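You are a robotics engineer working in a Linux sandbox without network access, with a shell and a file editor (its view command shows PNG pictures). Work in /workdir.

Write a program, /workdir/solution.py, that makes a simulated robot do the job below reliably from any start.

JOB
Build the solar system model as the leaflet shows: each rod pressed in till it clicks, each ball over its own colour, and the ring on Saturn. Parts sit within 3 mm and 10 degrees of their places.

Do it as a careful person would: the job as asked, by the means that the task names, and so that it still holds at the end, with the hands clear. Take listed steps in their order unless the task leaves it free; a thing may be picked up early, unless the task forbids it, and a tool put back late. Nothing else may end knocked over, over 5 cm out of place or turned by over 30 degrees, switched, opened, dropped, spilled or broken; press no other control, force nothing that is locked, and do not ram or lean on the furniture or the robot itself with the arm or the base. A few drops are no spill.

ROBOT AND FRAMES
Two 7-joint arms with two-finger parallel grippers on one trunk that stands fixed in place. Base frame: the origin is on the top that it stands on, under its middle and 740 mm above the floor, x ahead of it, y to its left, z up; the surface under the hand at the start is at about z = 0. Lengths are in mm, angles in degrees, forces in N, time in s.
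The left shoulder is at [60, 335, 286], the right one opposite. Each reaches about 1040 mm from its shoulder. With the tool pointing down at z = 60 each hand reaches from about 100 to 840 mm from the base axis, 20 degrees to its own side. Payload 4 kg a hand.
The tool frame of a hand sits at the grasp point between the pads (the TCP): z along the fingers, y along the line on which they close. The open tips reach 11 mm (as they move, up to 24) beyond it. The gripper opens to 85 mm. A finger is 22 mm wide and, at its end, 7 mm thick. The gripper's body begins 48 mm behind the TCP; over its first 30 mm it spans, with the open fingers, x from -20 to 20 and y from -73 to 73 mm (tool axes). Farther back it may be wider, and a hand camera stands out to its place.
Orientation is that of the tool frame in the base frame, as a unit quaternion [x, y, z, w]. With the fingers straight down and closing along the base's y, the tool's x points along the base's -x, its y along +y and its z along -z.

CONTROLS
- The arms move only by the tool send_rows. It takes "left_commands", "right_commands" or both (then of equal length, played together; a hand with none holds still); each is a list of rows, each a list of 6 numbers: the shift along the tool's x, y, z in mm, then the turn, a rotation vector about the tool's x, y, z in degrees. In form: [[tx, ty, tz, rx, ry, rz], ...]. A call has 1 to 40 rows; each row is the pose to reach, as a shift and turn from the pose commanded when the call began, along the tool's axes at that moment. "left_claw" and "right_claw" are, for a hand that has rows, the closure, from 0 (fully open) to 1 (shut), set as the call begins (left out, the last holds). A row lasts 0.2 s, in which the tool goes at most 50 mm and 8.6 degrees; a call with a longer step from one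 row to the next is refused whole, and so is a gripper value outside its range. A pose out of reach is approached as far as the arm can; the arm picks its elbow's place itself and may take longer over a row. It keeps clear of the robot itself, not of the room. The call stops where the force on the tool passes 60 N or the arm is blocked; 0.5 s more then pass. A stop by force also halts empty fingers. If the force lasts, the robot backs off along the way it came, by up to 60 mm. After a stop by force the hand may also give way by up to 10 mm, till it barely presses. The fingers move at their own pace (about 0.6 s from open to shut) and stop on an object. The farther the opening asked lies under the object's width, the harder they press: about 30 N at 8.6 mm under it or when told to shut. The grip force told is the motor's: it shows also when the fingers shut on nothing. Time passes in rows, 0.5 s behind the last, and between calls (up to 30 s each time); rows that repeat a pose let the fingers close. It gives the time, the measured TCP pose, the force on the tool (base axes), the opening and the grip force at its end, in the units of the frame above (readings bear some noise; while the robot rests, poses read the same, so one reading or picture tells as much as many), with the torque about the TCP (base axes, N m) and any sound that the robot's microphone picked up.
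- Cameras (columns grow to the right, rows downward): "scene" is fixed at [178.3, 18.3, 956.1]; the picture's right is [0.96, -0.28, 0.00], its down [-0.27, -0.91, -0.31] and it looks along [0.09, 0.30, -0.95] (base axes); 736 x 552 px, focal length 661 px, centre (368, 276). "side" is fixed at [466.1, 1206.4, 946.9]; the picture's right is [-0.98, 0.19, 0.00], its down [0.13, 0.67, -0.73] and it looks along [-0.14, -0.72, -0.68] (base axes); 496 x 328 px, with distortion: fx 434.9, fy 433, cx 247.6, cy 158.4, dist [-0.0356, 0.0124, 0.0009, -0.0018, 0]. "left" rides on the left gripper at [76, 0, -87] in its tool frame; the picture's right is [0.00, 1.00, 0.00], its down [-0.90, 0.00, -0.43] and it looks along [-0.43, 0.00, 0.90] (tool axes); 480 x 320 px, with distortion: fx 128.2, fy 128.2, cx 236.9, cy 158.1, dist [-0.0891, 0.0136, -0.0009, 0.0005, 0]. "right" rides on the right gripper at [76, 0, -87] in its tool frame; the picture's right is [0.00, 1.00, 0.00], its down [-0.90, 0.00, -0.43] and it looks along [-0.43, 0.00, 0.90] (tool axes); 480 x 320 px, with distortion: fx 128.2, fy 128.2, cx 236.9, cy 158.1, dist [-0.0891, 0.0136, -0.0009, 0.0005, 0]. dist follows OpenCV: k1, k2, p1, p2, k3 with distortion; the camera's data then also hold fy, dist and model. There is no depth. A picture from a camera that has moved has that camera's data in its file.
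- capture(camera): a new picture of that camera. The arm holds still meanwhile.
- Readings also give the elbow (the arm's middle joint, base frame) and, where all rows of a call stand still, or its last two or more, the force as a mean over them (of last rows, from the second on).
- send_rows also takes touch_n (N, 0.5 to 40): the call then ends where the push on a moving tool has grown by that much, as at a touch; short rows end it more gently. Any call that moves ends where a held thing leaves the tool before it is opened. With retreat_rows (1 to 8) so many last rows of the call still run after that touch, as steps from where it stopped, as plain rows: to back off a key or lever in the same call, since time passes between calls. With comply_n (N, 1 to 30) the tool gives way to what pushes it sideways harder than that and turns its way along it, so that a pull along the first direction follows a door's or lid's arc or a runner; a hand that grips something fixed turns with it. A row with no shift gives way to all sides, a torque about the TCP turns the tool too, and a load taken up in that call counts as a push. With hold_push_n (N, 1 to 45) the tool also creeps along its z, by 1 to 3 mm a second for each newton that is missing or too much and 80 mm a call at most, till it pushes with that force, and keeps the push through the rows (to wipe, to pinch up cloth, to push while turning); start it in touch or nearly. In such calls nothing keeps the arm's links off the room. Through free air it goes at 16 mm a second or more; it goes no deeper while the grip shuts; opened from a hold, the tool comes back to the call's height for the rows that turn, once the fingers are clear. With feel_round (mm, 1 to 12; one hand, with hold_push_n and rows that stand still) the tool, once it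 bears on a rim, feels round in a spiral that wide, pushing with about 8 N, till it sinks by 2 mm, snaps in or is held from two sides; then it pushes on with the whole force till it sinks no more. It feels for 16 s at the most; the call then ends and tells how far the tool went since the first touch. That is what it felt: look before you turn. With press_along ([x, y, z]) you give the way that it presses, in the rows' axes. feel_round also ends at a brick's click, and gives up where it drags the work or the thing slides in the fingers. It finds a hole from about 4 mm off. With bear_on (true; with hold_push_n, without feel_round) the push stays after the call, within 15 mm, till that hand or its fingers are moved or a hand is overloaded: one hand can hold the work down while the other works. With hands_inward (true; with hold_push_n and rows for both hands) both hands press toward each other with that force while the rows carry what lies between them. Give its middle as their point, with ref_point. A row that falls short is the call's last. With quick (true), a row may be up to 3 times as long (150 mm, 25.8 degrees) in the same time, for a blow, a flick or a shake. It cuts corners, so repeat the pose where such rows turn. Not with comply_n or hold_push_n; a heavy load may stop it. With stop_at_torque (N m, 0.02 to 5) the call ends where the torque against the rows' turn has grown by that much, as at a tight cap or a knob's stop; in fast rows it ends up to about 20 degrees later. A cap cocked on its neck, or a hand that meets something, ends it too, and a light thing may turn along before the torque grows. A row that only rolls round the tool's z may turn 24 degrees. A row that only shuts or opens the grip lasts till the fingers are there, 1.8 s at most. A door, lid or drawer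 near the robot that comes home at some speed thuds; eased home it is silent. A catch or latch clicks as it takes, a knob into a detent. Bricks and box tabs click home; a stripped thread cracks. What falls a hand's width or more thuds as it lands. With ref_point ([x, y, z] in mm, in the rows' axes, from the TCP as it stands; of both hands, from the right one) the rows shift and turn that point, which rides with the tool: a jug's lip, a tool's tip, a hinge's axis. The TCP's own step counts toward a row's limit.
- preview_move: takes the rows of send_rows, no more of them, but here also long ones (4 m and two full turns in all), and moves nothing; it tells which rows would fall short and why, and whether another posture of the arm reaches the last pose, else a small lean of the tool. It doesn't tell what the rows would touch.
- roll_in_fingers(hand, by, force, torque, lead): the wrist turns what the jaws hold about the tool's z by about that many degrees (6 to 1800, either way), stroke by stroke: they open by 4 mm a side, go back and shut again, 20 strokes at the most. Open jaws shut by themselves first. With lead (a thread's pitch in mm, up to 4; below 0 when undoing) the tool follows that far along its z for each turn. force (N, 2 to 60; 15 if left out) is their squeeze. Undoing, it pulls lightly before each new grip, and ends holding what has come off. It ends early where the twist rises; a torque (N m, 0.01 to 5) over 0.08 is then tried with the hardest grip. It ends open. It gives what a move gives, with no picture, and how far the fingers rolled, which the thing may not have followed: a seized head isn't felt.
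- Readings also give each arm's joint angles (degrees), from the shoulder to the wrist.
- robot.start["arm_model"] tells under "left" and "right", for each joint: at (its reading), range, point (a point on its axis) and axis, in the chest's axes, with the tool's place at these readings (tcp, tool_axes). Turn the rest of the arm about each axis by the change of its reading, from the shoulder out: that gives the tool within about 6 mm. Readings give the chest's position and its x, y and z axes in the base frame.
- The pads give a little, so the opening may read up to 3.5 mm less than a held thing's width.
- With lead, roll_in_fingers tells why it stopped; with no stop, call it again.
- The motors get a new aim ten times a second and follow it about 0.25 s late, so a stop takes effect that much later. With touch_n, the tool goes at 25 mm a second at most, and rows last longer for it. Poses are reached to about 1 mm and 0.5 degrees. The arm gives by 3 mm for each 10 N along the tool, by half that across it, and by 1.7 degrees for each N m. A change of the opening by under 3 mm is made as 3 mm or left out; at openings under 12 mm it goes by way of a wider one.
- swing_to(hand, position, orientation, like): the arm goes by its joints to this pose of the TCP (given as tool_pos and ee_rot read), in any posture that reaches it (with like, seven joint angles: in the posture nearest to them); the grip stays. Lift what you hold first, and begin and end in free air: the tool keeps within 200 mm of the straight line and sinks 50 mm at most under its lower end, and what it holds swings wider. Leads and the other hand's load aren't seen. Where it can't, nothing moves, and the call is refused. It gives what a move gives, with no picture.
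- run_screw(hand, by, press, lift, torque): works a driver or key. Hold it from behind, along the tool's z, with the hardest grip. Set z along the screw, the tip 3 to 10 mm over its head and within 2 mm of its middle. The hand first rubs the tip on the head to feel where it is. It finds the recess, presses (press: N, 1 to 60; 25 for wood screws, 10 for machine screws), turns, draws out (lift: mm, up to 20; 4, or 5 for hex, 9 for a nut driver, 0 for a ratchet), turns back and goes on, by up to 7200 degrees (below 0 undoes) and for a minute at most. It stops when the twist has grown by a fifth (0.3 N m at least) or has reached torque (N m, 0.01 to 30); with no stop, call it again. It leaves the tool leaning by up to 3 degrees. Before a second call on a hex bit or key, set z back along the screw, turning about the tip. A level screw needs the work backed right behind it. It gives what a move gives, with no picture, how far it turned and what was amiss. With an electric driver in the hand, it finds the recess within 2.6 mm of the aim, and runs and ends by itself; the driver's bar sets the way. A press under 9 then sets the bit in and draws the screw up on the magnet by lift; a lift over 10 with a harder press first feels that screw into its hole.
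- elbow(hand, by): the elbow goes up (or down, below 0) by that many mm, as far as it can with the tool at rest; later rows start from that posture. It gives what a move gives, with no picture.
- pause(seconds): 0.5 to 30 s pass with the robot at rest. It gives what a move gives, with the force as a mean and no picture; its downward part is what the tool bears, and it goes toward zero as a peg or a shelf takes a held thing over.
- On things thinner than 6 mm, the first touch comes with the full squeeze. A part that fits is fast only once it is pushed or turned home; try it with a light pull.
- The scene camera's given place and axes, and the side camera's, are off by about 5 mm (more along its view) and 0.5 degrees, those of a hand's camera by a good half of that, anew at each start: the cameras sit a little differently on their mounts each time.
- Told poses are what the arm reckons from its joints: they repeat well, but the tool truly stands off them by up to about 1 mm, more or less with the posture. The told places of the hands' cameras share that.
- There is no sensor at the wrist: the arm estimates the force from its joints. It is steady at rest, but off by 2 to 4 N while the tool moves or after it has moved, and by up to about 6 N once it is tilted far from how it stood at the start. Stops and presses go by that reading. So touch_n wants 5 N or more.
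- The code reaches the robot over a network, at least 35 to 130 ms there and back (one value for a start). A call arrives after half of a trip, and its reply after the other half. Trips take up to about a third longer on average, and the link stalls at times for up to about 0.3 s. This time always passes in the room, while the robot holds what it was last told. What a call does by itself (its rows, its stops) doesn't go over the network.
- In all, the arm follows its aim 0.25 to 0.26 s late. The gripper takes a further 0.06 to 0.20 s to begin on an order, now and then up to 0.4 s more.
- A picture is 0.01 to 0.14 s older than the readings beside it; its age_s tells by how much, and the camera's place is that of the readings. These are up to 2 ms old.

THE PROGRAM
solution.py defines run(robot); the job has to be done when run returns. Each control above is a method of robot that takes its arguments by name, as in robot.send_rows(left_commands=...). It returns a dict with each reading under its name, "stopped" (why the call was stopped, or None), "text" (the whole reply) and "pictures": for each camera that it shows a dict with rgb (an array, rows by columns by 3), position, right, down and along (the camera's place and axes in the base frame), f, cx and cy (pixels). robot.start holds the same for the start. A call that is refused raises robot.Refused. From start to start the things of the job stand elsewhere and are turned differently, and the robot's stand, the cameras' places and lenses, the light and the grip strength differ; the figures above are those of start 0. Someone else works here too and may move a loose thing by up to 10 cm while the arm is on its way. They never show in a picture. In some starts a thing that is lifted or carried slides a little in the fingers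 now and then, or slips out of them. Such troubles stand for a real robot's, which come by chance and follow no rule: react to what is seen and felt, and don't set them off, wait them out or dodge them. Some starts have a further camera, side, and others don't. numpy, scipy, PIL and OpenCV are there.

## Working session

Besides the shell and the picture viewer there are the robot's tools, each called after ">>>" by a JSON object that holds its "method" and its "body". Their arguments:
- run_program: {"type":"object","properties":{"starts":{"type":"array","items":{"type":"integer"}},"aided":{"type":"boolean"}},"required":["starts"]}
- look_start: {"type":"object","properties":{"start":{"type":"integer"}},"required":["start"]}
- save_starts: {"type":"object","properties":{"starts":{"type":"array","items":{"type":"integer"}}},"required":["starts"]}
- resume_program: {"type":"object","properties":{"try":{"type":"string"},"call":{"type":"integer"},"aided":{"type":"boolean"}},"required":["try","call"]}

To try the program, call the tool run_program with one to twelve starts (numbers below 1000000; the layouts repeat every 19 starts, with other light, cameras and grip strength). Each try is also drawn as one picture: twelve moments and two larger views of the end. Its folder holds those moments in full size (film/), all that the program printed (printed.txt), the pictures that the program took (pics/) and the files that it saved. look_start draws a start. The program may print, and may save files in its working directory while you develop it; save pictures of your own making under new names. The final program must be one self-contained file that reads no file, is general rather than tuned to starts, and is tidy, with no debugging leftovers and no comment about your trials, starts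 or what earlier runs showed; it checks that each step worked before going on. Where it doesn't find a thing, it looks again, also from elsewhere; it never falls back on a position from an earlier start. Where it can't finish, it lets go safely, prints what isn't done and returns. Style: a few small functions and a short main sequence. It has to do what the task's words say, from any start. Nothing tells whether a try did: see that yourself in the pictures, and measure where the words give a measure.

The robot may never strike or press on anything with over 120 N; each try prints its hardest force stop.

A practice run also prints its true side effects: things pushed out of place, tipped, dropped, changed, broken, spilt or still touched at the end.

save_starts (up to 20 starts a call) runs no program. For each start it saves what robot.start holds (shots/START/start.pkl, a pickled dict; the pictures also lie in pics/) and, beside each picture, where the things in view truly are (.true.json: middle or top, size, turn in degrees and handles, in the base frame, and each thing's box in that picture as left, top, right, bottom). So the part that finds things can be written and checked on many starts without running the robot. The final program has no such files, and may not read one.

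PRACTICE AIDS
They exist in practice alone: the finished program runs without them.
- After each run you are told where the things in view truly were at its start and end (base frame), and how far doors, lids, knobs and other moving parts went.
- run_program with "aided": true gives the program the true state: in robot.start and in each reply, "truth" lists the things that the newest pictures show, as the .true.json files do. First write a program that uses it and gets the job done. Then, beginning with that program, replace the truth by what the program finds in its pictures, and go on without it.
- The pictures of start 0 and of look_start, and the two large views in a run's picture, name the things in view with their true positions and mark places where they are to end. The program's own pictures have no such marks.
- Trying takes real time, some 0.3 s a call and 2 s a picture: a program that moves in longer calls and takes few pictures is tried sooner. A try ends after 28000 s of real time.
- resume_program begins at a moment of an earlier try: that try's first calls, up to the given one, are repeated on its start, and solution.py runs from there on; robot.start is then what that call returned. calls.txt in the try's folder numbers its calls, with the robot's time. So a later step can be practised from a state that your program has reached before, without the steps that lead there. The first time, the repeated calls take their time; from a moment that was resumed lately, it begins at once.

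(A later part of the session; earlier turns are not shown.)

```bash
cd /workdir; cat dev/p2_see.py
```

```text
# ---------------------------------------------------------------- seeing

WORK_AREA = np.array([[-150.0, -150.0], [750.0, 750.0]])
OPPONENT = np.array([[0.33, 0.34, 0.33], [1.0, -1.0, 0.0], [0.6, 0.6, -1.2]])


class View:
    """A picture with its camera. blind holds boxes (eight corners each) that hide what lies behind them."""
    def __init__(self, picture, mount=np.zeros(6), blind=()):
        self.eye = np.array(picture["position"], float)
        self.axes = np.array([picture[k] for k in ("right", "down", "along")], float)
        self.focal = np.array([picture["f"], picture.get("fy", picture["f"])])
        self.centre = np.array([picture["cx"], picture["cy"]])
        self.lens = np.array(picture.get("dist", np.zeros(5)), float)
        moved = self.remounted(mount)
        self.eye, self.axes = moved.eye, moved.axes
        rgb = np.asarray(picture["rgb"], np.float32)[..., :3]
        self.bright = np.percentile(rgb.mean(-1), 85)
        self.image = cv2.resize(rgb, None, fx=2, fy=2, interpolation=cv2.INTER_CUBIC).clip(0, 255)
        for corners in blind:
            cv2.fillConvexPoly(self.image, cv2.convexHull(np.int32(2 * self.project(corners) + 1)), [np.nan] * 3)

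    def hide(self, spheres):
        """Blanks out what these spheres (x, y, z, radius) cover."""
        for *centre, radius in spheres:
            u, v, w = np.int32(2 * self.project(centre + radius * np.r_[[0 * UP], self.axes[:2]]) + 1)
            cv2.circle(self.image, u.tolist(), int(min(np.linalg.norm([v - u, w - u], axis=1))), [np.nan] * 3, -1)

    def remounted(self, mount):
        """The same picture from a camera that is shifted and turned by mount, in its own axes."""
        view = copy.copy(self)
        view.eye = self.eye + mount[:3] @ self.axes
        view.axes = Rotation.from_rotvec(mount[3:], degrees=True).as_matrix() @ self.axes
        return view

    def project(self, points):
        seen = (points - self.eye) @ self.axes.T
        depth = np.maximum(seen[..., 2], 0.3 * np.linalg.norm(seen, axis=-1))
        x, y = seen[..., 0] / depth, seen[..., 1] / depth
        k1, k2, p1, p2, k3 = self.lens
        r2 = x * x + y * y
        gain = 1 + r2 * (k1 + r2 * (k2 + r2 * k3)) + 2 * (p1 * y + p2 * x)
        return np.stack([x * gain + p2 * r2, y * gain + p1 * r2], -1) * self.focal + self.centre

    def colours(self, pixels):
        """Colours at these pixels; NaN where hidden or outside the picture."""
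        count = pixels.size // 2
        where = np.resize(np.float32(2 * pixels + 0.5), (count // 1024 + 1, 1024, 2))
        seen = cv2.remap(self.image, where, None, cv2.INTER_LINEAR, borderValue=[np.nan] * 3)
        return seen.reshape(-1, 3)[:count].reshape(*pixels.shape[:-1], 3)

    def traced(self, points, normals):
        pixels = self.project(points)
        return pixels, unit(self.project(points + 0.1 * normals) - pixels)

    def contrast(self, a, b):
        """How much two colours differ, relative to their brightness."""
        return np.linalg.norm((a - b) @ OPPONENT.T, axis=-1) / (0.5 * (a + b).mean(-1) + 0.3 * self.bright)

    def edges(self, points, normals, reach):
        """The strongest edge within reach pixels across each outline point: pixel, direction and weight."""
        pixels, across = self.traced(points, normals)
        steps = np.arange(-reach - 0.75, reach + 0.76, 0.25)
        profile = self.colours(pixels[:, None] + steps[:, None] * across[:, None])
        slope = np.linalg.norm((profile[:, 4:] - profile[:, :-4]) @ OPPONENT.T, axis=-1)
        visible = np.isfinite(slope).all(1)
        slope, steps, row = np.nan_to_num(slope), steps[2:-2], np.arange(len(pixels))
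        peaks = (slope[:, 1:-1] >= slope[:, 2:]) & (slope[:, 1:-1] >= slope[:, :-2])
        best = 1 + (peaks * slope[:, 1:-1] / (1 + (steps[1:-1] / reach) ** 2)).argmax(1)
        before, peak, after = (slope[row, best + k] for k in (-1, 0, 1))
        shift = steps[best] + 0.125 * np.clip((after - before) / (2 * peak - before - after + 1e-6), -1, 1)
        weight = np.clip((peak / self.bright - 0.01) / 0.04, 0, 1) * peaks.any(1)
        return pixels + shift[:, None] * across, across, np.where(visible, weight, np.nan)


def fit(model, start, spread, reaches=(3, 2, 1.5)):
    """Fits model(values) -> [(view, points, normals)] to the edges in the views.

    Gives the values and, for each outline point, how well an edge supports it (NaN where hidden)."""
    start, spread = np.array(start, float), np.r_[spread, 0.3]
    values = np.r_[start, 0]
    for reach in reaches:
        found = [view.edges(points, normals, reach) for view, points, normals in model(values[:-1])]
        pixels, across, weight = (np.concatenate(each) for each in zip(*found))

        def gaps(v):
            traced = np.concatenate([view.project(points) for view, points, _ in model(v[:-1])])
            return ((traced - pixels) * across).sum(1) + v[-1]

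        def misfit(v):
            g = gaps(v)
            soft = np.sign(g) * np.sqrt(np.log1p((g / 0.4) ** 2))
            return np.r_[soft * np.nan_to_num(weight), (v - np.r_[start, 0]) / spread]

        values = least_squares(misfit, values, x_scale=spread, xtol=1e-4).x
    return values[:-1], weight * (np.abs(gaps(values)) < 0.7)


def share(values):
    """The mean along the last axis, in which hidden samples count only where they are most."""
    return np.nansum(values, -1) / np.maximum(np.isfinite(values).sum(-1), 0.5 * values.shape[-1])


def likeness(view, part, centres):
    """For each centre, from 0 to 1, how much the view looks as if the part were there."""
    if centres.size > 15000:  # in halves, to spare memory
        return np.concatenate([likeness(view, part, half) for half in np.array_split(centres, 2)])
    logs = np.log(view.colours(view.project(part.body(centres, view.eye))) + 15)
    tone = np.stack([logs[..., 0] - logs[..., 1], logs[..., 1] - logs[..., 2],
                     logs.mean(-1) - np.log(view.bright + 15)], -1)
    slack = np.r_[0.1 + 0.25 * np.abs(part.tone[:2]), 0.45]
    score = share(np.exp(-0.5 * (((tone - part.tone) / slack) ** 2).sum(-1)))
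    if part.lying:  # a rod is even along its length, which lettering is not
        score *= np.exp(-share(np.abs(np.diff(tone[..., 2])) ** 2) / 0.2 ** 2)
    worth = score > 0.15
    pixels, across = view.traced(*part.outline(centres[worth], view.eye))
    step = view.contrast(view.colours(pixels - 1.3 * across), view.colours(pixels + 1.3 * across))
    score[~worth] = 0
    score[worth] = np.sqrt(score[worth]) * share(np.tanh(step / 0.14) ** 2)
    return score


def grid(area, z, step):
    x, y = np.meshgrid(*(np.arange(low, high + step / 2, step) for low, high in np.transpose(area)))
    return np.stack([x, y, np.full_like(x, z)], -1)


def around(point, reach):
    return np.array([point[:2] - reach, point[:2] + reach])


def best_pattern(maps, offsets, cells, yaws):
    """The pose (x, y, z, yaw) at which score maps over the grid cells, each read at its offset, add up most."""
    step, best = cells[0, 1, 0] - cells[0, 0, 0], (-np.inf, None)
    maps = [maximum_filter(m, 2).astype(np.float32) for m in maps]
    for yaw in yaws:
        shifts = placed(offsets, [0, 0, 0, yaw])[:, :2] / step
        total = sum(cv2.warpAffine(m, np.c_[np.eye(2), -0.5 - s], m.shape[::-1]) for m, s in zip(maps, shifts))
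        if total.max() > best[0]:
            best = total.max(), np.r_[cells.reshape(-1, 3)[total.argmax()], yaw]
    return best[1], best[0] / len(maps)


def spot_disc(view, area=WORK_AREA, yaws=np.arange(0, 360, 2)):
    """Rough pose of the disc, from its pattern of bright rings on a dark ground."""
    cells = grid(area, DISC_TOP, 2)
    level = np.nan_to_num(np.log(view.colours(view.project(cells)).max(-1) + 15), nan=4.0).astype(np.float32)
    radius = 2 * np.hypot(*np.mgrid[-9:10, -9:10])
    hole, ring, ground = (cv2.filter2D(level, -1, np.float32(band / band.sum())) for band in
                          (radius < 3, (radius > 6.5) & (radius < 11), (radius > 13.5) & (radius < 18)))
    ringness = np.clip(np.minimum(ring - hole, ring - ground), 0, 0.4)
    return best_pattern([ringness] * len(SOCKETS), list(SOCKETS.values()), cells, yaws)[0]


def fit_disc(view, rough, trusted=False):
    """The disc's exact pose as this view sees it, or None if its sockets and its rim are not there."""
    start, out = np.r_[rough[:2], DISC_TOP, rough[3], 0, 0], heading(np.arange(0, 360, 3))
    skyline = out[((placed(DISC_RADIUS * out, start) - view.eye) * placed(out, [0, 0, 0, start[3]])).sum(1) > 10]

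    def model(pose):
        rim = placed(DISC_RADIUS * skyline, pose)
        sockets = joined(zip(*circle(placed(list(SOCKETS.values()), pose), SOCKET_RADIUS, view.eye, 32)))
        return [(view, *sockets), (view, rim, unit(np.cross(rim - view.eye, np.cross(UP, rim - pose[:3]))))]

    spread = [3, 3, 0.5, 1, 0.1, 0.1] if trusted else [10, 10, 10, 3, 0.6, 0.6]
    pose, support = fit(model, start, spread, (3, 2, 2, 1.5))
    sockets, rim = np.split(support, [32 * len(SOCKETS)])
    found, rimmed = (share(sockets.reshape(-1, 32)) > 0.55).sum(), np.nansum(rim) / max(np.isfinite(rim).sum(), 20)
    return pose if (found >= 4 and rimmed > 0.6) or (trusted and found and rimmed > 0.72) else None


def calibrate(views, discs):
    """The camera's mount and the disc's pose on which several views agree; and how far one still disagrees."""
    sockets = list(SOCKETS.values())
    seen = [view.project(placed(sockets, disc)) for view, disc in zip(views, discs)]

    def misfit(v):
        true, play = placed(sockets, [v[6], v[7], DISC_TOP, v[8]]), v[9:].reshape(-1, 3)
        gaps = [view.remounted(v[:6]).project(true + p) - pixels for view, pixels, p in zip(views, seen, play)]
        return np.r_[np.ravel(gaps) / 0.1, v[:3] / 3, v[3:6] / 0.2, v[9:] / 0.5]

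    best = least_squares(misfit, np.r_[np.zeros(6), discs[-1][[0, 1, 3]], np.zeros(3 * len(views))]).x
    return best[:6], np.insert(best[6:9], 2, DISC_TOP), np.abs(best[9:]).max()


def outside(cells, taken):
    """Which cells lie outside all the circles (x, y, radius) that are taken."""
    taken = np.reshape(taken, (-1, 3))
    return (np.linalg.norm(cells[..., None, :2] - taken[:, :2], axis=-1) > taken[:, 2]).all(-1)


def spot_holder(view, parts, places, floor, taken):
    """The pose of the rack or the tray, from most of its parts standing at their places; None if none shows."""
    cells = grid(WORK_AREA, floor, 2.5)
    free = outside(cells, taken)
    maps = [likeness(view, part, cells + part.foot * UP) * free for part in parts]
    pose, score = best_pattern(maps, places, cells, np.arange(0, 360, 1.5))
    return pose if score > 0.33 else None


def spot_leaflet(view):
    """The middle of the leaflet's foot, x along it: the line beyond which the beige table turns into white paper."""
    def best(poses, reach):
        foot = poses[:, None, :3] + np.linspace(-reach, reach, 43)[:, None] * heading(poses[:, 3:])
        behind = heading(poses[:, 3:] - 90)
        logs = np.log([view.colours(view.project(foot + step * behind)) + 15 for step in (-9, -3, 3, 7)])
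        blue = logs[..., 2] - logs[..., 0]
        return poses[np.nansum(np.tanh((blue[2:].min(0) - blue[:2].max(0)) / 0.08) - 0.3, 1).argmax()]

    lines = itertools.product(range(110, 260, 2), range(28, 63))
    line = best(np.array([(*490 * heading(45) + away * heading(-45), yaw) for away, yaw in lines]), 150)
    return best(line + np.outer(np.arange(-120, 121, 4), np.r_[heading(line[3]), 0]), LEAFLET_REACH)


def novelty(view, earlier, points):
    """For each point, from 0 to 1, how much it has changed since the earlier picture of the same camera."""
    now, then = (each.colours(view.project(points)) for each in (view, earlier))
    return np.where(np.isnan(now[..., 0]), 0.5, np.nan_to_num(np.tanh(view.contrast(now, then) / 0.08) ** 2, nan=1))


def fit_part(views, part, spread):
    """Moves the part's place, and a lying rod's axis, onto the edges; gives the share of its outline they support."""
    axis, sway = part.axis, 0.1 if part.lying else 1e-4

    def model(v):
        part.pos, part.axis = v[:3], unit(axis + v[3] * np.cross(UP, axis) + v[4] * UP)
        return [(view, *part.outline(part.pos, view.eye, 64)) for view in views]

    values, support = fit(model, np.r_[part.pos, 0, 0], np.r_[spread, sway, sway])
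    model(values)
    return share(support)


def spot_hole(views, ball):
    """The direction from the ball's middle in which its hole shows as a dark spot, and how dark that is."""
    height = np.linspace(-0.85, 0.999, 2500)[:, None]
    ways = np.sqrt(1 - height ** 2) * heading(137.508 * np.arange(len(height))) + height * UP
    across, turn = unit(np.cross(ways, UP))[:, None], heading(np.arange(0, 360, 45))
    out = turn[:, :1] * across + turn[:, 1:2] * np.cross(ways[:, None], across)
    mouth, lip = (ball.pos + ball.foot * ways[:, None] + radius * out for radius in (2.3, BALL_FLAT + 1))
    total, weights = 0, 0.15
    for view in views:
        inner, outer = (np.log(view.colours(view.project(points)).max(-1) + 10) for points in (mouth, lip))
        dark = np.sort(outer, 1)[:, 1:4].mean(1) - inner.mean(1)
        weight = np.clip(ways @ unit(view.eye - ball.pos) - 0.3, 0, 1) * np.isfinite(dark)
        total, weights = total + weight * np.nan_to_num(dark), weights + weight
    return ways[(total / weights).argmax()], (total / weights).max()
```

```bash
cd /workdir; cat dev/p3_move.py
```

```text
# ---------------------------------------------------------------- moving
# A pose is the TCP's x, y and z, the yaw of the hand's camera side, and the fingers' tilt toward that side.

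SHOULDERS = {"left": np.array([60.0, 335.0, 286.0]), "right": np.array([60.0, -335.0, 286.0])}
JOINT_SIGNS = {"left": np.array([-1, 1, 1, 1, 1, 1, 1]), "right": np.array([1, 1, -1, 1, -1, 1, -1])}
PARKING = {"left": (300, 660, 330, 50, 0), "right": (220, -110, 330, 55, 0)}
UPPER_ARM, FOREARM, HAND_LENGTH, FULL_OPENING, CAMERA = 421.0, 314.0, 310.0, 85.0, np.array([76.0, 0.0, -87.0])
RISE, YAWS = np.array([0.0, 0.0, 1.0, 0.0, 0.0]), np.arange(0, 360, 7.5)

ROBOT_BODY = np.concatenate([  # the left arm's column and shoulder; the camera mast's foot, bracket and pole
    beads((60, 330, 0), (60, 330, 240), 52), beads((60, 335, 280), (60, 335, 290), 96),
    beads((0, 0, 0), (0, 0, 40), 54), beads((-100, 0, 92), (34, 0, 92), 38), beads((-20, 0, 115), (-130, 0, 700), 25)])
BOUNDS = np.array([(0, 0, -1, -TRAY_TOP), (0.707, -0.707, 0, 420)])  # the table and the wall as planes (normal, offset)


class Setback(Exception):
    """A step has not worked."""


def tool_axes(pose):
    """The tool's x, y and z as columns."""
    ahead, tilt = heading(pose[..., 3]), np.radians(pose[..., 4:5])
    x = np.cos(tilt) * ahead + np.sin(tilt) * UP
    z = np.sin(tilt) * ahead - np.cos(tilt) * UP
    return np.stack([x, np.cross(z, x), z], -1)


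def poses_at(point, hold, tilts, yaws=YAWS):
    """Poses of these tilts and yaws in which hold, a point in the tool's axes, lies on point."""
    poses = np.array([(0, 0, 0, yaw, tilt) for tilt in tilts for yaw in yaws], float)
    poses[:, :3] = point - tool_axes(poses) @ hold
    return poses


def righting_tilt(axis):
    """The tilt at which a direction in the tool's axes points as far up as it can."""
    return np.degrees(np.arctan2(axis[..., 0], -axis[..., 2]))


def tip(opening):
    """How far the fingers reach beyond the TCP."""
    return 11 + 57 * (np.sqrt(1 - (opening / 114 - 0.105) ** 2) - 0.767)


def hand_boxes(opening):
    """Boxes (x, y and z ranges in the tool's axes) round one half of the hand, the finger's three first."""
    t, h = tip(opening), opening / 2
    return np.reshape([
        (-11, 11, h, h + 7.5, t - 38, t), (-11, 11, h, h + 12, t - 42, t - 14),
        (-18, 18, h + 2, h + 30, t - 56, t - 38), (-20, 20, 8, 0.4 * h + 56, -80, t - 52), (-20, 20, 0, 30, -80, -48),
        (-42, 42, 0, 60, -110, -72), (-46, 46, 0, 46, -340, -110),
        (58, 98, 0, 18, -118, -74), (30, 78, 0, 46, -180, -135), (-66, -30, 0, 28, -150, -95)], (-1, 3, 2))


def corners(boxes):
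    """The corners of the boxes and of their mirror images in the other half of the hand."""
    half = np.array([list(itertools.product(*box)) for box in boxes])
    return np.concatenate([half, half * [1, -1, 1]])


def clearance(positions, axes, opening, spheres, load=None):
    """For each place of the tool, the least gap between the hand, with its load, and the obstacles."""
    boxes = hand_boxes(opening)
    local = (spheres[:, :3] - positions[:, None]) @ axes
    local[..., 1] = np.abs(local[..., 1])
    gaps = [(np.linalg.norm(local - local.clip(*box.T), axis=-1) - spheres[:, 3]).min(1)
            for box in (*boxes, *([load.box] if load else []))]
    body = positions[:, None] + corners(boxes[2:]).reshape(-1, 3) @ axes.transpose(0, 2, 1)
    return np.minimum(np.min(gaps, 0), (BOUNDS[:, 3] - body @ BOUNDS[:, :3].T).min((1, 2)))


def crowding(gap, wanted):
    """The cost of a gap: none from the wanted one on, 1 at half of it, and prohibitive at a touch."""
    return (2 * np.maximum(1 - gap / wanted, 0)) ** 2 + 5 * np.maximum(1.5 - gap, 0)


def cheapest(options):
    """Of pairs (cost, choice), the one that costs least."""
    return min(options, key=lambda option: option[0])


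def detours(start, goal):
    """Poses beside and above the straight line between two poses, turned like the one or the other."""
    way = goal[:3] - start[:3]
    aside = unit(np.cross(UP, way))
    for along, side, height, ends in itertools.product((0.3, 0.7), (-90, 0, 90), (130, 190, 250), (start, goal)):
        yield np.r_[(start[:3] + along * way + side * aside)[:2], height, ends[3:]]


def turned(order, *angles):
    return Rotation.from_euler(order, np.stack(angles, -1), degrees=True)


class Load:
    """How a part sits in a hand: its middle, its axis and a box round it, in the tool's axes.

    At tilt the part is upright; at resting_tilt it is to be set down. taken_at is the pose in which it was gripped."""
    def __init__(self, part, hand, resting_tilt):
        self.part, self.middle, self.axis = part, (part.pos - hand.pos) @ hand.axes * [1, 0, 1], part.axis @ hand.axes
        self.tilt, self.resting_tilt, self.taken_at = righting_tilt(self.axis), resting_tilt, hand.pose
        reach = np.maximum(np.abs(part.foot * self.axis), part.width / 2)
        self.box = np.c_[self.middle - reach, self.middle + reach]


class Hand:
    """One arm. pose and frame are the pose and the axes last commanded; barred lists poses it has failed to reach."""
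    def __init__(self, robot, side):
        self.robot, self.side, self.shoulder, self.mount = robot, side, SHOULDERS[side], np.zeros(6)
        self.load, self.barred, self.clicked = None, [], False
        parked = np.array(PARKING["left" if side == "right" else "right"][:3])
        self.other_hand = beads(parked + 50 * UP, parked + HAND_LENGTH * UP, 80)
        self.read(robot.start)
        self.take_stock()

    def read(self, reply):
        self.pos = np.array(reply[f"{self.side}_tool_pos"], float)
        self.axes = Rotation.from_quat(reply[f"{self.side}_ee_rot"]).as_matrix()
        self.force = np.array(reply[f"{self.side}_ft_force"], float)
        self.opening, self.elbow_height = reply[f"{self.side}_opening"], reply[f"{self.side}_elbow"][2]
        self.stopped = reply["stopped"]
        self.clicked |= bool(re.search("heard.*(snap|click)", reply["text"]))
        if self.load and (self.opening < self.load.part.width / 2 or "left the tool" in (self.stopped or "")):
            self.load = None
            self.take_stock()
            raise Setback("it slipped out of the fingers")

    def take_stock(self):
        self.pose = np.r_[self.pos, bearing(np.cross(UP, self.axes[:, 1])), righting_tilt(UP @ self.axes)]
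        self.frame = self.axes

    def joints(self, poses):
        """The joint angles that reach the poses with the elbow straight up."""
        axes = tool_axes(poses)
        x, y, z = (poses[:, :3] - HAND_LENGTH * axes[..., 2] - self.shoulder).T
        span = np.sqrt(x * x + y * y + z * z).clip(150, UPPER_ARM + FOREARM - 1)
        lift = np.arccos((span ** 2 + UPPER_ARM ** 2 - FOREARM ** 2) / (2 * span * UPPER_ARM))
        bend = np.arccos((span ** 2 - UPPER_ARM ** 2 - FOREARM ** 2) / (2 * UPPER_ARM * FOREARM))
        swing, pitch, bend = np.degrees([np.arctan2(y, x), np.arctan2(np.hypot(x, y), z) - lift, bend])
        wrist = turned("ZY", swing, pitch + bend).inv() * Rotation.from_matrix(axes * [-1, -1, 1])
        return np.c_[swing, pitch, 0 * swing, bend, wrist.as_euler("ZYZ", degrees=True)]

    def sweep(self, start, end, count=16):
        """The tool's positions and axes, and the joint angles, while these go evenly from one pose to the other."""
        q = np.linspace(*self.joints(np.array([start, end])), count).T
        upper, fore = turned("ZY", q[0], q[1]), turned("ZY", q[0], q[1] + q[3])
        tool = fore * turned("ZYZ", q[4], q[5], q[6] + 180)
        wrists = self.shoulder + upper.apply(UPPER_ARM * UP) + fore.apply(FOREARM * UP)
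        return wrists + tool.apply(HAND_LENGTH * UP), tool.as_matrix(), q.T

    def strain(self, poses):
        """The cost of poses for the joints: large near their limits, near a straight wrist, and behind the mast."""
        swing, _, _, bend, twist, flex, roll = self.joints(poses).T
        excess = [abs(swing) - 90, 4 * (bend - 141), 35 - bend, 2 * (22 - flex), flex - 105,
                  abs(twist) - 135, abs(roll) - 150]
        cost = (roll / 250) ** 2 + (twist / 200) ** 2 + sum((np.maximum(e, 0) / 4) ** 2 for e in excess)
        for pose in self.barred:
            apart = np.linalg.norm(tool_axes(poses) - tool_axes(pose), axis=(1, 2)) / 0.6
            cost += 5 * np.exp(-apart ** 2 - (np.linalg.norm(poses[:, :3] - pose[:3], axis=1) / 80) ** 2)
        return cost

    def rate(self, poses, opening, spheres, margin=14, lifts=(0, 15, 30, 45)):
        """The cost of coming down to each of the poses, from the arm's joints and from what stands near."""
        cost = np.max([self.strain(poses + lift * RISE) for lift in lifts], 0)
        easy, spheres = poses[cost < 10], np.r_[spheres, self.other_hand]
        gaps = [clearance(easy[:, :3] + lift * UP, tool_axes(easy), opening, spheres) for lift in lifts]
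        cost[cost < 10] += crowding(np.min(gaps, 0), margin)
        return cost

    def send(self, rows, **options):
        self.read(self.robot.send_rows(**{f"{self.side}_commands": np.asarray(rows).tolist()}, **options))

    def push(self, shift, step=1.5, **options):
        """Goes straight on by shift, where the hand may meet something."""
        count, way = min(1 + int(np.linalg.norm(shift) / step), 40), unit(shift)
        self.send(np.linspace(0, np.r_[shift @ self.frame, 0, 0, 0], count + 1)[1:], **options)
        self.pose = self.pose + np.r_[way * ((self.pos - self.pose[:3]) @ way) if self.stopped else shift, 0, 0]

    def give_up(self, pose, why):
        self.barred.append(pose)
        self.take_stock()
        raise Setback(f"the {self.side} hand did not get there ({why})")

    def check_arrival(self):
        if self.stopped or np.linalg.norm(self.pos - self.pose[:3]) > 6:
            self.give_up(self.pose, self.stopped or "out of reach")

    def move(self, point, step=30.0):
        """Goes straight to a point through free air."""
        self.push(point[:3] - self.pose[:3], step)
        self.check_arrival()

    def rise(self, height, step=10.0):
        """Goes straight up; where the arm cannot, it draws back along its fingers instead."""
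        self.push(height * UP, step)
        if self.stopped or np.linalg.norm(self.pos - self.pose[:3]) > 6:
            self.take_stock()
            self.move(self.pos - height * self.axes[:, 2], step)

    def swing(self, goal):
        """Goes to a pose by the joints, elbow up; in stages where the way bows much."""
        positions, _, postures = self.sweep(self.pose, goal)
        sag = self.shoulder[2] + UPPER_ARM * np.cos(np.radians(postures[0, 1])) - self.elbow_height
        if sag > 25:
            self.read(self.robot.elbow(hand=self.side, by=float(sag)))
        bow = np.linalg.norm(positions - np.linspace(self.pose[:3], goal[:3], len(positions)), axis=1).max()
        for position, axes, posture in list(zip(*self.sweep(self.pose, goal, 2 + int(bow / 120))))[1:]:
            self.read(self.robot.swing_to(
                hand=self.side, position=position.tolist(), orientation=Rotation.from_matrix(axes).as_quat().tolist(),
                like=(posture * JOINT_SIGNS[self.side]).tolist()))
            if self.stopped:
                break
        self.pose, self.frame = goal, tool_axes(goal)
        self.check_arrival()

    def glide(self, goal):
        """Goes the way of a swing at an even, calm pace, so that a part that comes loose is not flung off."""
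        if np.abs(self.frame - tool_axes(self.pose)).max() > 0.02:
            self.swing(self.pose)
        positions, axes, _ = self.sweep(self.pose, goal)
        steps = np.linalg.norm(np.diff(np.c_[positions / 14, axes.reshape(-1, 9) / 0.15], axis=0), axis=1)
        positions, axes, _ = self.sweep(self.pose, goal, 2 + int(len(steps) * steps.max()))
        for rows in np.array_split(np.arange(1, len(axes)), 1 + len(axes) // 28):
            turns = Rotation.from_matrix(self.frame.T @ axes[rows]).as_rotvec(degrees=True)
            self.send(np.c_[(positions[rows] - self.pose[:3]) @ self.frame, turns])
            self.pose, self.frame = np.r_[positions[rows[-1]], goal[3:]], axes[rows[-1]]
            self.check_arrival()
        self.swing(goal)

    def route(self, goal, spheres, roundabout):
        """Poses to swing through, from above the hand to above goal, that keep the hand and its load clear."""
        def gaps(positions, axes, *_):
            return clearance(positions, axes, self.opening, np.r_[spheres, self.other_hand], self.load)

        def crossing(start, end):
            return 8 * crowding(gaps(*self.sweep(start, end)), 35).mean()

        def lifted(pose):
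            poses = pose + np.outer((0, 30, 60, 100, 150), RISE)
            trouble = self.strain(poses) / 2 + 1.5 * crowding(gaps(poses[:, :3], tool_axes(poses)), 35)
            return list(zip(np.maximum.accumulate(trouble) + poses[:, 2] / 300, poses))

        starts, ends = lifted(self.pose), lifted(goal)
        cost, direct = cheapest((a + crossing(start, end) + b, [start, end]) for a, start in starts for b, end in ends)
        room, options = gaps(*self.sweep(*direct)), [(cost + 100 * roundabout, direct)]
        for via in detours(self.pose, goal) if roundabout or room.min() < min(20, room[0] - 3, room[-1] - 3) else []:
            effort = self.strain(via[None])[0] + via[2] / 300
            if effort < 3:
                a, start = cheapest((a + crossing(pose, via), pose) for a, pose in starts)
                b, end = cheapest((b + crossing(pose, via), pose) for b, pose in ends)
                options.append((a + effort + b, [start, via, end]))
        return cheapest(options)[1]

    def travel(self, goal, spheres, roundabout=False):
        """Rises, crosses over, and comes down at goal; by a detour where the robot refuses the first way."""
        if np.abs(goal - self.pose).max() < 0.5:
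            return
        start, *others = self.route(goal, spheres, roundabout)
        if start[2] > self.pose[2]:
            self.rise(start[2] - self.pose[2], 30)
        try:
            for pose in others:
                (self.glide if self.load else self.swing)(pose)
        except self.robot.Refused as refusal:
            if roundabout:
                self.give_up(goal, refusal)
            self.take_stock()
            self.travel(goal, spheres, roundabout=True)
        if self.pose[2] > goal[2]:
            self.move(goal)

    def grip(self, opening):
        self.load = None
        self.send(np.zeros((4, 6)), **{f"{self.side}_claw": float(np.clip(1 - opening / FULL_OPENING, 0, 1))})

    def look(self):
        fingers = self.pos + corners(hand_boxes(self.opening)[:5]) @ self.axes.T
        return View(self.robot.capture(camera=self.side)["pictures"][self.side], self.mount, fingers)
```

```bash
cd /workdir; sed -n 1,380p dev/p4_job.py
```

```text
# ---------------------------------------------------------------- knowing where things are

LOOKOUTS = (("right", (140, 80, 260, 100, 10)), ("right", (290, 240, 280, 60, 15)),
            ("left", (420, 470, 280, 20, 0)), ("left", (330, 620, 280, 50, 0)))
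TABLE_EDGES = np.array([(-0.707, 0.707, 260), (0.707, -0.707, 440), (0.707, 0.707, 900), (-0.707, -0.707, 150)])
CLEAREST_VIEWS = 4  # of more views than this, some may show the part hidden
WHOLE_TABLE = np.array([[-290.0, -420.0], [950.0, 820.0]])


def on_table(points, margin=0):
    return (points[:, :2] @ TABLE_EDGES[:, :2].T < TABLE_EDGES[:, 2] - margin).all(1)


class Bench:
    """The hands, and what is known about the table. felt is what fingers have met."""
    def __init__(self, robot):
        self.robot, self.hands = robot, {side: Hand(robot, side) for side in SHOULDERS}
        self.rods, self.balls, self.ring = [Rod(p) for p in PLANETS], [Ball(p) for p in PLANETS], Ring()
        self.parts = [*self.rods, *self.balls, self.ring]
        self.disc, self.rack, self.tray, self.stand, self.leaflet = None, None, None, None, None
        self.scene_mount, self.first_view, self.felt = np.zeros(6), None, np.zeros((0, 4))

    def goal(self, part):
        return placed(SOCKETS[part.planet], self.disc) + part.seat * UP

    def in_place(self, part):
        return part.pos is not None and part.upright and np.linalg.norm(part.pos - self.goal(part)) < 3

    def set_disc(self, pose, doubt=0.0):
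        """Notes the disc's pose, if it differs by more than doubt from the known one, and moves what is on it along."""
        pose, sockets = np.r_[pose[:2], DISC_TOP, pose[3]], list(SOCKETS.values())
        if self.disc is None or np.abs(placed(sockets, pose) - placed(sockets, self.disc)).max() > doubt:
            riding = [part for part in self.parts if self.disc is not None and self.in_place(part)]
            self.disc = pose
            for part in riding:
                part.pos = self.goal(part)

    def boards(self):
        """The rack and the tray as far as they are known: pose, half sizes and top."""
        boards = (self.tray, TRAY_HALF, TRAY_TOP), (self.rack, RACK_HALF, RACK_TOP)
        return [board for board in boards if board[0] is not None]

    def nests(self):
        """The rack's holes that rods have been drawn from."""
        return np.reshape([rod.nest for rod in self.rods if rod.nest is not None], (-1, 3))

    def floor(self, points):
        """The height of what lies under the points."""
        height = np.where(outside(points, [(*self.disc[:2], DISC_RADIUS)]), 0.0, DISC_TOP)
        for pose, half, top in self.boards():
            height[(np.abs(relative(points, pose)[:, :2]) < half).all(1)] = top
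        return height

    def known(self, *without):
        """The parts whose places are known, as spheres."""
        spheres = [part.spheres() for part in self.parts if part.pos is not None and part not in without]
        return np.concatenate([np.zeros((0, 4)), *spheres])

    def obstacles(self, *without):
        pegs = [] if self.tray is None else placed(PEGS, self.tray)
        pegs = [beads(peg, peg + (PEG_HEIGHT - 3) * UP, 3) for peg in pegs]
        leaflet = [] if self.leaflet is None else [np.insert(placed(LEAFLET, self.leaflet), 3, 60, 1)]
        return np.concatenate([ROBOT_BODY, self.felt, self.known(*without), *pegs, *leaflet])

    def crowd(self, point, *without):
        """The obstacles, with those of the disc, the rack and the tray that are higher than the floor at the point."""
        rings = [radius * heading(np.arange(0, 360, 700 / radius)) for radius in np.arange(DISC_RADIUS - 8, 0, -20)]
        tops = [np.concatenate(rings) + self.disc[:3]]
        for pose, half, top in self.boards():
            x, y = np.meshgrid(*(np.linspace(8 - size, size - 8, 13) for size in half))
            tops.append(placed(np.c_[x.ravel(), y.ravel(), 0 * x.ravel()], pose) * [1, 1, 0] + top * UP)
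        tops = np.concatenate(tops)
        raised = np.insert(tops[tops[:, 2] > self.floor(point[None]) + 3] - 8 * UP, 3, 8, 1)
        return np.r_[self.obstacles(*without), raised]

    def vacant(self, part, area, step):
        """Where in the area the part could be: on the table, and not where another thing is."""
        taken = [(*other.pos[:2], 0.4 * (other.width + part.width) + 8 * (other.done and other.width == part.width))
                 for other in self.parts if other.pos is not None and other is not part and not other.lying]
        stand = [] if self.stand is None or part is self.ring else [(*self.stand[:2], RING_INNER)]
        cells = grid(area, 0, step).reshape(-1, 3)
        along, before, _ = relative(cells, self.leaflet).T
        cells = cells[on_table(cells, -5) & ((before > 2) | (abs(along) > LEAFLET_REACH - 10))]
        return cells[outside(cells, taken + part.ruled_out + stand)]

    def resting(self, part, cells):
        """Where the part's middle would be if it rested at each of the cells."""
        height = np.max([self.floor(cells + point) - point[2] for point in part.underside()], 0)
        if part is self.ring:
            on_stand = self.stand is None or ~outside(cells, [(*self.stand[:2], RING_INNER)])
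            height[on_stand] = STAND_TOP + part.foot
        elif isinstance(part, Rod) and part.upright and self.rack is not None:
            holes, reach = (placed(RACK_HOLES, self.rack), 20) if part.nest is None else (self.nests(), 6)
            height[~outside(cells, np.insert(holes[:, :2], 2, reach, 1))] = RACK_FLOOR + part.foot
        return np.c_[cells[:, :2], height]

    def park(self, *hands):
        for hand in hands:
            hand.travel(np.array(PARKING[hand.side], float), self.obstacles())

    def use(self, hand):
        """Takes the other hand out of this one's way."""
        self.park(*(other for other in self.hands.values() if other is not hand))
        return hand

    def overviews(self):
        """Views of the table: from the fixed camera, then from the hands at several places."""
        self.park(*self.hands.values())
        yield View(self.robot.capture(camera="scene")["pictures"]["scene"], self.scene_mount)
        for side, pose in LOOKOUTS:
            self.use(self.hands[side]).travel(np.array(pose, float), self.obstacles())
            yield self.hands[side].look()


def disc_in(view, guess=None):
    """The disc's pose in this view, near the guess or else anywhere; None if it does not show."""
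    pose = None if guess is None else fit_disc(view, guess, trusted=True)
    return fit_disc(view, spot_disc(view)) if pose is None else pose


def find_disc(bench):
    """Notes where the disc is now."""
    for view in bench.overviews():
        pose = disc_in(view, bench.disc)
        if pose is not None:
            return bench.set_disc(pose, 2.5)
    raise Setback("the disc is nowhere to be seen")


def odds(bench, part, cells, benefit):
    """How much the fixed camera's picture had changed at the cells when the part was searched for.

    Off the disc, where that camera does not see everything, it counts as no less than benefit."""
    if part.searched_in is None:
        return np.ones(len(cells))
    change = novelty(part.searched_in, bench.first_view, part.body(cells, part.searched_in.eye)).mean(1)
    return np.maximum(change, benefit * outside(cells, [(*bench.disc[:2], DISC_RADIUS)]))


def spot(bench, views, part, area, step, benefit=0.6):
    """Notes the likeliest place in the area, and the likeliest attitude, for the part; gives their score."""
    on_the_model = bench.goal(part) + np.arange(0, 1 if isinstance(part, Rod) else part.entry, 4)[:, None] * UP
    options, vacant = [(0.0, None, UP)], bench.vacant(part, area, step)
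    for part.axis in part.attitudes(part.pos is not None):
        cells = bench.resting(part, vacant)
        if part.strayed and part.upright:
            cells = np.r_[cells, on_the_model]
        weight = odds(bench, part, cells, benefit)
        cells, weight = cells[weight > 0.3], weight[weight > 0.3]
        if len(cells):
            score = weight * np.sort([likeness(view, part, cells) for view in views], 0)[-CLEAREST_VIEWS:].mean(0)
            options.append((score.max(), cells[score.argmax()], part.axis))
    score, part.pos, part.axis = max(options, key=lambda option: option[0])
    return score


def find_parts(bench, view):
    """Notes the rack, the tray and the parts that show in this view and have no known place yet."""
    busy = [(*bench.disc[:2], DISC_RADIUS)]
    if bench.rack is None:
        bench.rack = spot_holder(view, bench.rods, RACK_HOLES, RACK_FLOOR, busy)
        for rod, hole in zip(bench.rods, [] if bench.rack is None else placed(RACK_HOLES, bench.rack)):
            rod.pos = hole + rod.foot * UP
    if bench.tray is None:
        bench.tray = spot_holder(view, bench.balls, PEGS, TRAY_TOP, busy)
    for ball, peg in zip(bench.balls, [] if bench.tray is None else placed(PEGS, bench.tray)):
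        if ball.pos is None and spot(bench, [view], ball, around(peg, 42), 1.5) < 0.33:
            ball.pos = None
    if bench.ring.pos is None:
        if spot(bench, [view], bench.ring, WORK_AREA, 2.5) < 0.5:
            bench.ring.pos = None
        bench.stand = bench.ring.pos


def survey(bench):
    """Finds all things anew."""
    for count, view in enumerate(bench.overviews()):
        if count == 0:
            bench.first_view, bench.leaflet = view, spot_leaflet(view)
            bench.rack, bench.tray, bench.stand = None, None, None
            for part in bench.parts:
                part.pos = None
        find_parts(bench, view)
        if all(part.pos is not None for part in bench.parts):
            break
    bench.first_view.hide(bench.known())


def search(bench, part):
    """Looks for a part that is no longer where it was, above all where the fixed camera's picture has changed."""
    part.strayed, part.lost, part.axis = True, True, UP
    for count, view in enumerate(bench.overviews()):
        view.hide(np.r_[bench.known(part), ROBOT_BODY[ROBOT_BODY[:, 2] < 100]])
        part.searched_in = part.searched_in if count else view
        if spot(bench, [view], part, WHOLE_TABLE, 3, 0.6 if count else 0) > 0.33:
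            return
        part.pos = None
    part.ruled_out = []
    raise Setback("it is nowhere to be seen")


def look_around(bench, hand, poses, spheres, traits, count):
    """Views from so many of the poses, chosen to differ as much as can be in their traits."""
    chosen = [0]
    while len(chosen) < min(count, len(poses)):
        chosen.append(np.linalg.norm(traits[:, None] - traits[chosen], axis=2).min(1).argmax())
    for pose in sorted(poses[chosen], key=lambda p: hand.joints(p[None])[0, 6]) if len(poses) else []:
        try:
            bench.use(hand).travel(pose, spheres)
            yield hand.look()
        except Setback:
            if hand.stopped:
                raise


def calibrate_hand(bench, hand):
    """Looks at the disc from several sides to learn how the hand's camera truly sits."""
    hand.mount = np.zeros(6)
    poses, spheres = poses_at(bench.disc[:3], [5, 0, 135], range(-20, 41, 10)), bench.obstacles()
    poses = poses[hand.rate(poses, hand.opening, spheres, 45, [0]) < 0.8]
    views = list(look_around(bench, hand, poses, spheres, tool_axes(poses).reshape(-1, 9), 5))
    discs = [fit_disc(view, spot_disc(view, around(bench.disc, 130))) for view in views]
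    seen = [(view, disc) for view, disc in zip(views, discs) if disc is not None]
    if len(seen) < 3:
        raise Setback(f"the {hand.side} camera does not see the disc")
    hand.mount, disc, disagreement = calibrate(*zip(*seen))
    if disagreement > 4:
        raise Setback("the disc moved while it was measured")
    bench.set_disc(disc)


def align_overview(bench):
    """Corrects the fixed camera's place by the disc as the hands have measured it."""
    view = next(bench.overviews())
    seen = disc_in(view)
    if seen is not None:
        on_top = view.eye + (seen[:3] - view.eye) * (DISC_TOP - view.eye[2]) / (seen[2] - view.eye[2])
        if np.linalg.norm(bench.disc[:3] - on_top) < 25:
            bench.scene_mount[:3] += view.axes @ (bench.disc[:3] - on_top)


def get_ready(bench):
    """Finds the kit, brings the cameras into agreement, and finds it again with them."""
    find_disc(bench)
    survey(bench)
    for hand in bench.hands.values():
        calibrate_hand(bench, hand)
    align_overview(bench)
    survey(bench)


# ---------------------------------------------------------------- handling the parts

LOWEST_TILT, HIGHEST_TILT, SPARE_TILT = -38, 52, 5


def open_for(part):
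    return 17 if part.lying else min(max(part.width + 14, 28), FULL_OPENING)


def hold_for(part, room, *tilts):
    """Where the pads are to meet the part, whose middle is room above the floor: as deep as these tilts allow."""
    sin, cos = np.sin(np.radians(tilts)), np.cos(np.radians(tilts))
    aside = -6 * sin.mean(0)
    depth = np.minimum(((room - 1.3 - 11 * abs(sin) - aside * sin) / cos).min(0), 14)
    return np.stack([aside, 0 * aside, tip(part.width) - depth], -1), depth


def best_pose(hand, poses, opening, spheres):
    cost = hand.rate(poses, opening, spheres)
    return poses[cost.argmin()], cost.min()


def plan_direct(bench, part, hands):
    """The hand, the pose and the tilt that suit both taking the upright part and setting it in its place, or None."""
    near, best = bench.crowd(part.pos, part), (8.0, None)
    far = bench.obstacles(*(other for other in bench.parts if other.planet == part.planet))
    for rank, tilt in enumerate(part.tilts if part.upright else ()):
        hold, depth = hold_for(part, part.pos[2] - bench.floor(part.pos[None])[0], tilt)
        above, cost = part.handle * UP, 0.15 * rank + max(1 - depth, 0)
        for hand in hands:
            if cost < best[0]:
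                grasp, taking = best_pose(hand, poses_at(part.pos + above, hold, [tilt]), open_for(part), near)
                setting = best_pose(hand, poses_at(bench.goal(part) + above, hold, [tilt]), open_for(part), far)[1]
                best = cheapest([best, (cost + taking + setting, (hand, grasp, tilt))])
    return best[1]


def plan_turn(bench, part, hands):
    """The hand, the pose, and the tilt for setting down, that bring a part as near to upright as can be; or None.

    A lying rod is either stood up in one go, or else carried to where that can be done."""
    rod, room = isinstance(part, Rod), part.pos[2] - bench.floor(part.pos[None])[0]
    yaws = bearing(part.axis) + np.array([0, 180]) if part.lying else YAWS
    poses = poses_at(part.pos, np.zeros(3), np.arange(LOWEST_TILT, HIGHEST_TILT + 1, 6), yaws)
    handles = part.handle + np.repeat((0, 0.25, 0.5) if part.lying else 0, len(poses))[:, None] * part.foot
    poses = np.resize(poses, (len(handles), 5))
    axis, tilts = part.axis @ tool_axes(poses), poses[:, 4]
    nearer_end = -np.sign(axis[:, 2:])
    top = nearer_end * axis if rod and part.lost else axis
    final = righting_tilt(top).clip(LOWEST_TILT, HIGHEST_TILT)
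    lean = np.degrees(np.arccos((top * heading(final - 90)[:, [0, 2, 1]]).sum(1).clip(-1, 1)))
    if part.lying:
        final, lean = np.where(lean < SPARE_TILT, righting_tilt(top), tilts), np.where(lean < SPARE_TILT, 0, 90)
    low = [tilts] if part.lying else [final] if rod else [tilts, final]
    hold, depth = hold_for(part, min(room, part.width / 2), *low)
    poses[:, :3] += handles * nearer_end * part.axis - np.einsum("nij,nj->ni", tool_axes(poses), hold)
    cost = np.array([hand.rate(poses, open_for(part), bench.crowd(part.pos, part), 10) for hand in hands])
    cost[cost > 8] = np.inf
    cost += lean / 20 + (np.abs(tilts) + np.abs(final)) / 150 + (0 if rod else np.maximum(4.5 - depth, 0))
    cost += handles.T / 40 + [[hand.side == "right"] for hand in hands]  # only the left hand reaches the rack
    which, best = np.unravel_index(cost.argmin(), cost.shape)
    return (hands[which], poses[best], final[best]) if np.isfinite(cost.min()) else None


def plan_grasp(bench, part, hands):
    return plan_direct(bench, part, hands) or plan_turn(bench, part, hands)


def locate(bench, part, views, reach=0):
    """Notes the part's exact place from close views, in which it is first sought within reach."""
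    expected, pointing, score = part.pos, part.axis, min(len(views), 1)
    if views and reach:
        part.pos = None
        score = spot(bench, views, part, around(expected, reach), 2.5)
    part.searched_in = None
    if score > 0.25:
        views = sorted(views, key=lambda view: -likeness(view, part, part.pos[None])[0])[:CLEAREST_VIEWS]
        score = spot(bench, views, part, around(part.pos, 16), 1.5)
    needed = 0.33 if reach and isinstance(part, Rod) else 0.15
    if score <= 0.25 or score * fit_part(views, part, [3, 3, 1.5 if part.strayed else 0.3]) < needed:
        part.rule_out(expected)
        raise Setback("it is not where it was thought to be")
    if isinstance(part, Rod):
        part.lost |= abs(part.axis @ pointing) < 0.7
        part.axis = part.axis if part.lost or part.axis @ pointing > 0 else -part.axis
        level = bench.floor(part.pos + part.underside()).max() + ROD_RADIUS
        if abs(part.axis[2]) < 0.1 and abs(part.pos[2] - level) < 3:
            part.pos, part.axis = np.r_[part.pos[:2], level], heading(bearing(part.axis))


def measure(bench, hand, part, grasp):
    """Looks at the part from the left, from the right and from straight on."""
    views, spheres, axes = [], bench.crowd(part.pos), tool_axes(grasp)
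    for side in (-1, 1, 0):
        sights = [(16 - 0.3 * back, side * aside, 70 + back) for back in (0, 25, 50, 80) for aside in (70, 45)]
        poses = np.array([np.r_[part.pos - axes @ sight, grasp[3:]] for sight in sights])
        cost = hand.rate(poses, hand.opening, spheres, 25, [0]) + np.arange(len(poses)) * 0.05
        if cost.min() < 3 or not (side or views):
            hand.travel(poses[cost.argmin()], spheres)
            views.append(hand.look())
    locate(bench, part, views)


def examine(bench, part):
    """Looks at a part that has strayed from all sides, to learn how it lies."""
    spheres = bench.crowd(part.pos)
    poses = np.concatenate([poses_at(part.pos, [0, 0, back], (-36, -24, -10, 10, 30)) for back in (60, 90, 130)])
    hand, free = max(((hand, hand.rate(poses, hand.opening, spheres, 25, [0]) < 1.5) for hand in bench.hands.values()),
                     key=lambda option: option[1].sum())
    sights = unit(poses[:, :3] + tool_axes(poses) @ CAMERA - part.pos)
    views, others = list(look_around(bench, hand, poses[free], spheres, sights[free], 6)), bench.known(part)
    for view in views:
        view.hide(others[np.linalg.norm(others[:, :3] - view.eye, axis=1) < np.linalg.norm(part.pos - view.eye)])
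    left_at = part.pos
    locate(bench, part, views, 50)
    if isinstance(part, Ball):
        way, darkness = spot_hole(views, part)
        rolled = Rotation.from_rotvec(np.cross(UP, part.pos - left_at) / (part.width / 2)).apply(part.axis)
        if darkness > 0.27:
            part.axis, part.lost = -way, False
        else:  # the hole is on the underside: reckon from how the ball was set down and has rolled
            part.axis = rolled if -0.3 < rolled[2] < 0.95 and not part.lost else UP


def reach_down(bench, hand, part, pose):
    """Comes down to a pose at the part, feeling for anything in the way."""
    hand.travel(pose + 45 * RISE, bench.crowd(part.pos))
    hand.push(pose[:3] + 4 * UP - hand.pose[:3], step=4, touch_n=8)
```

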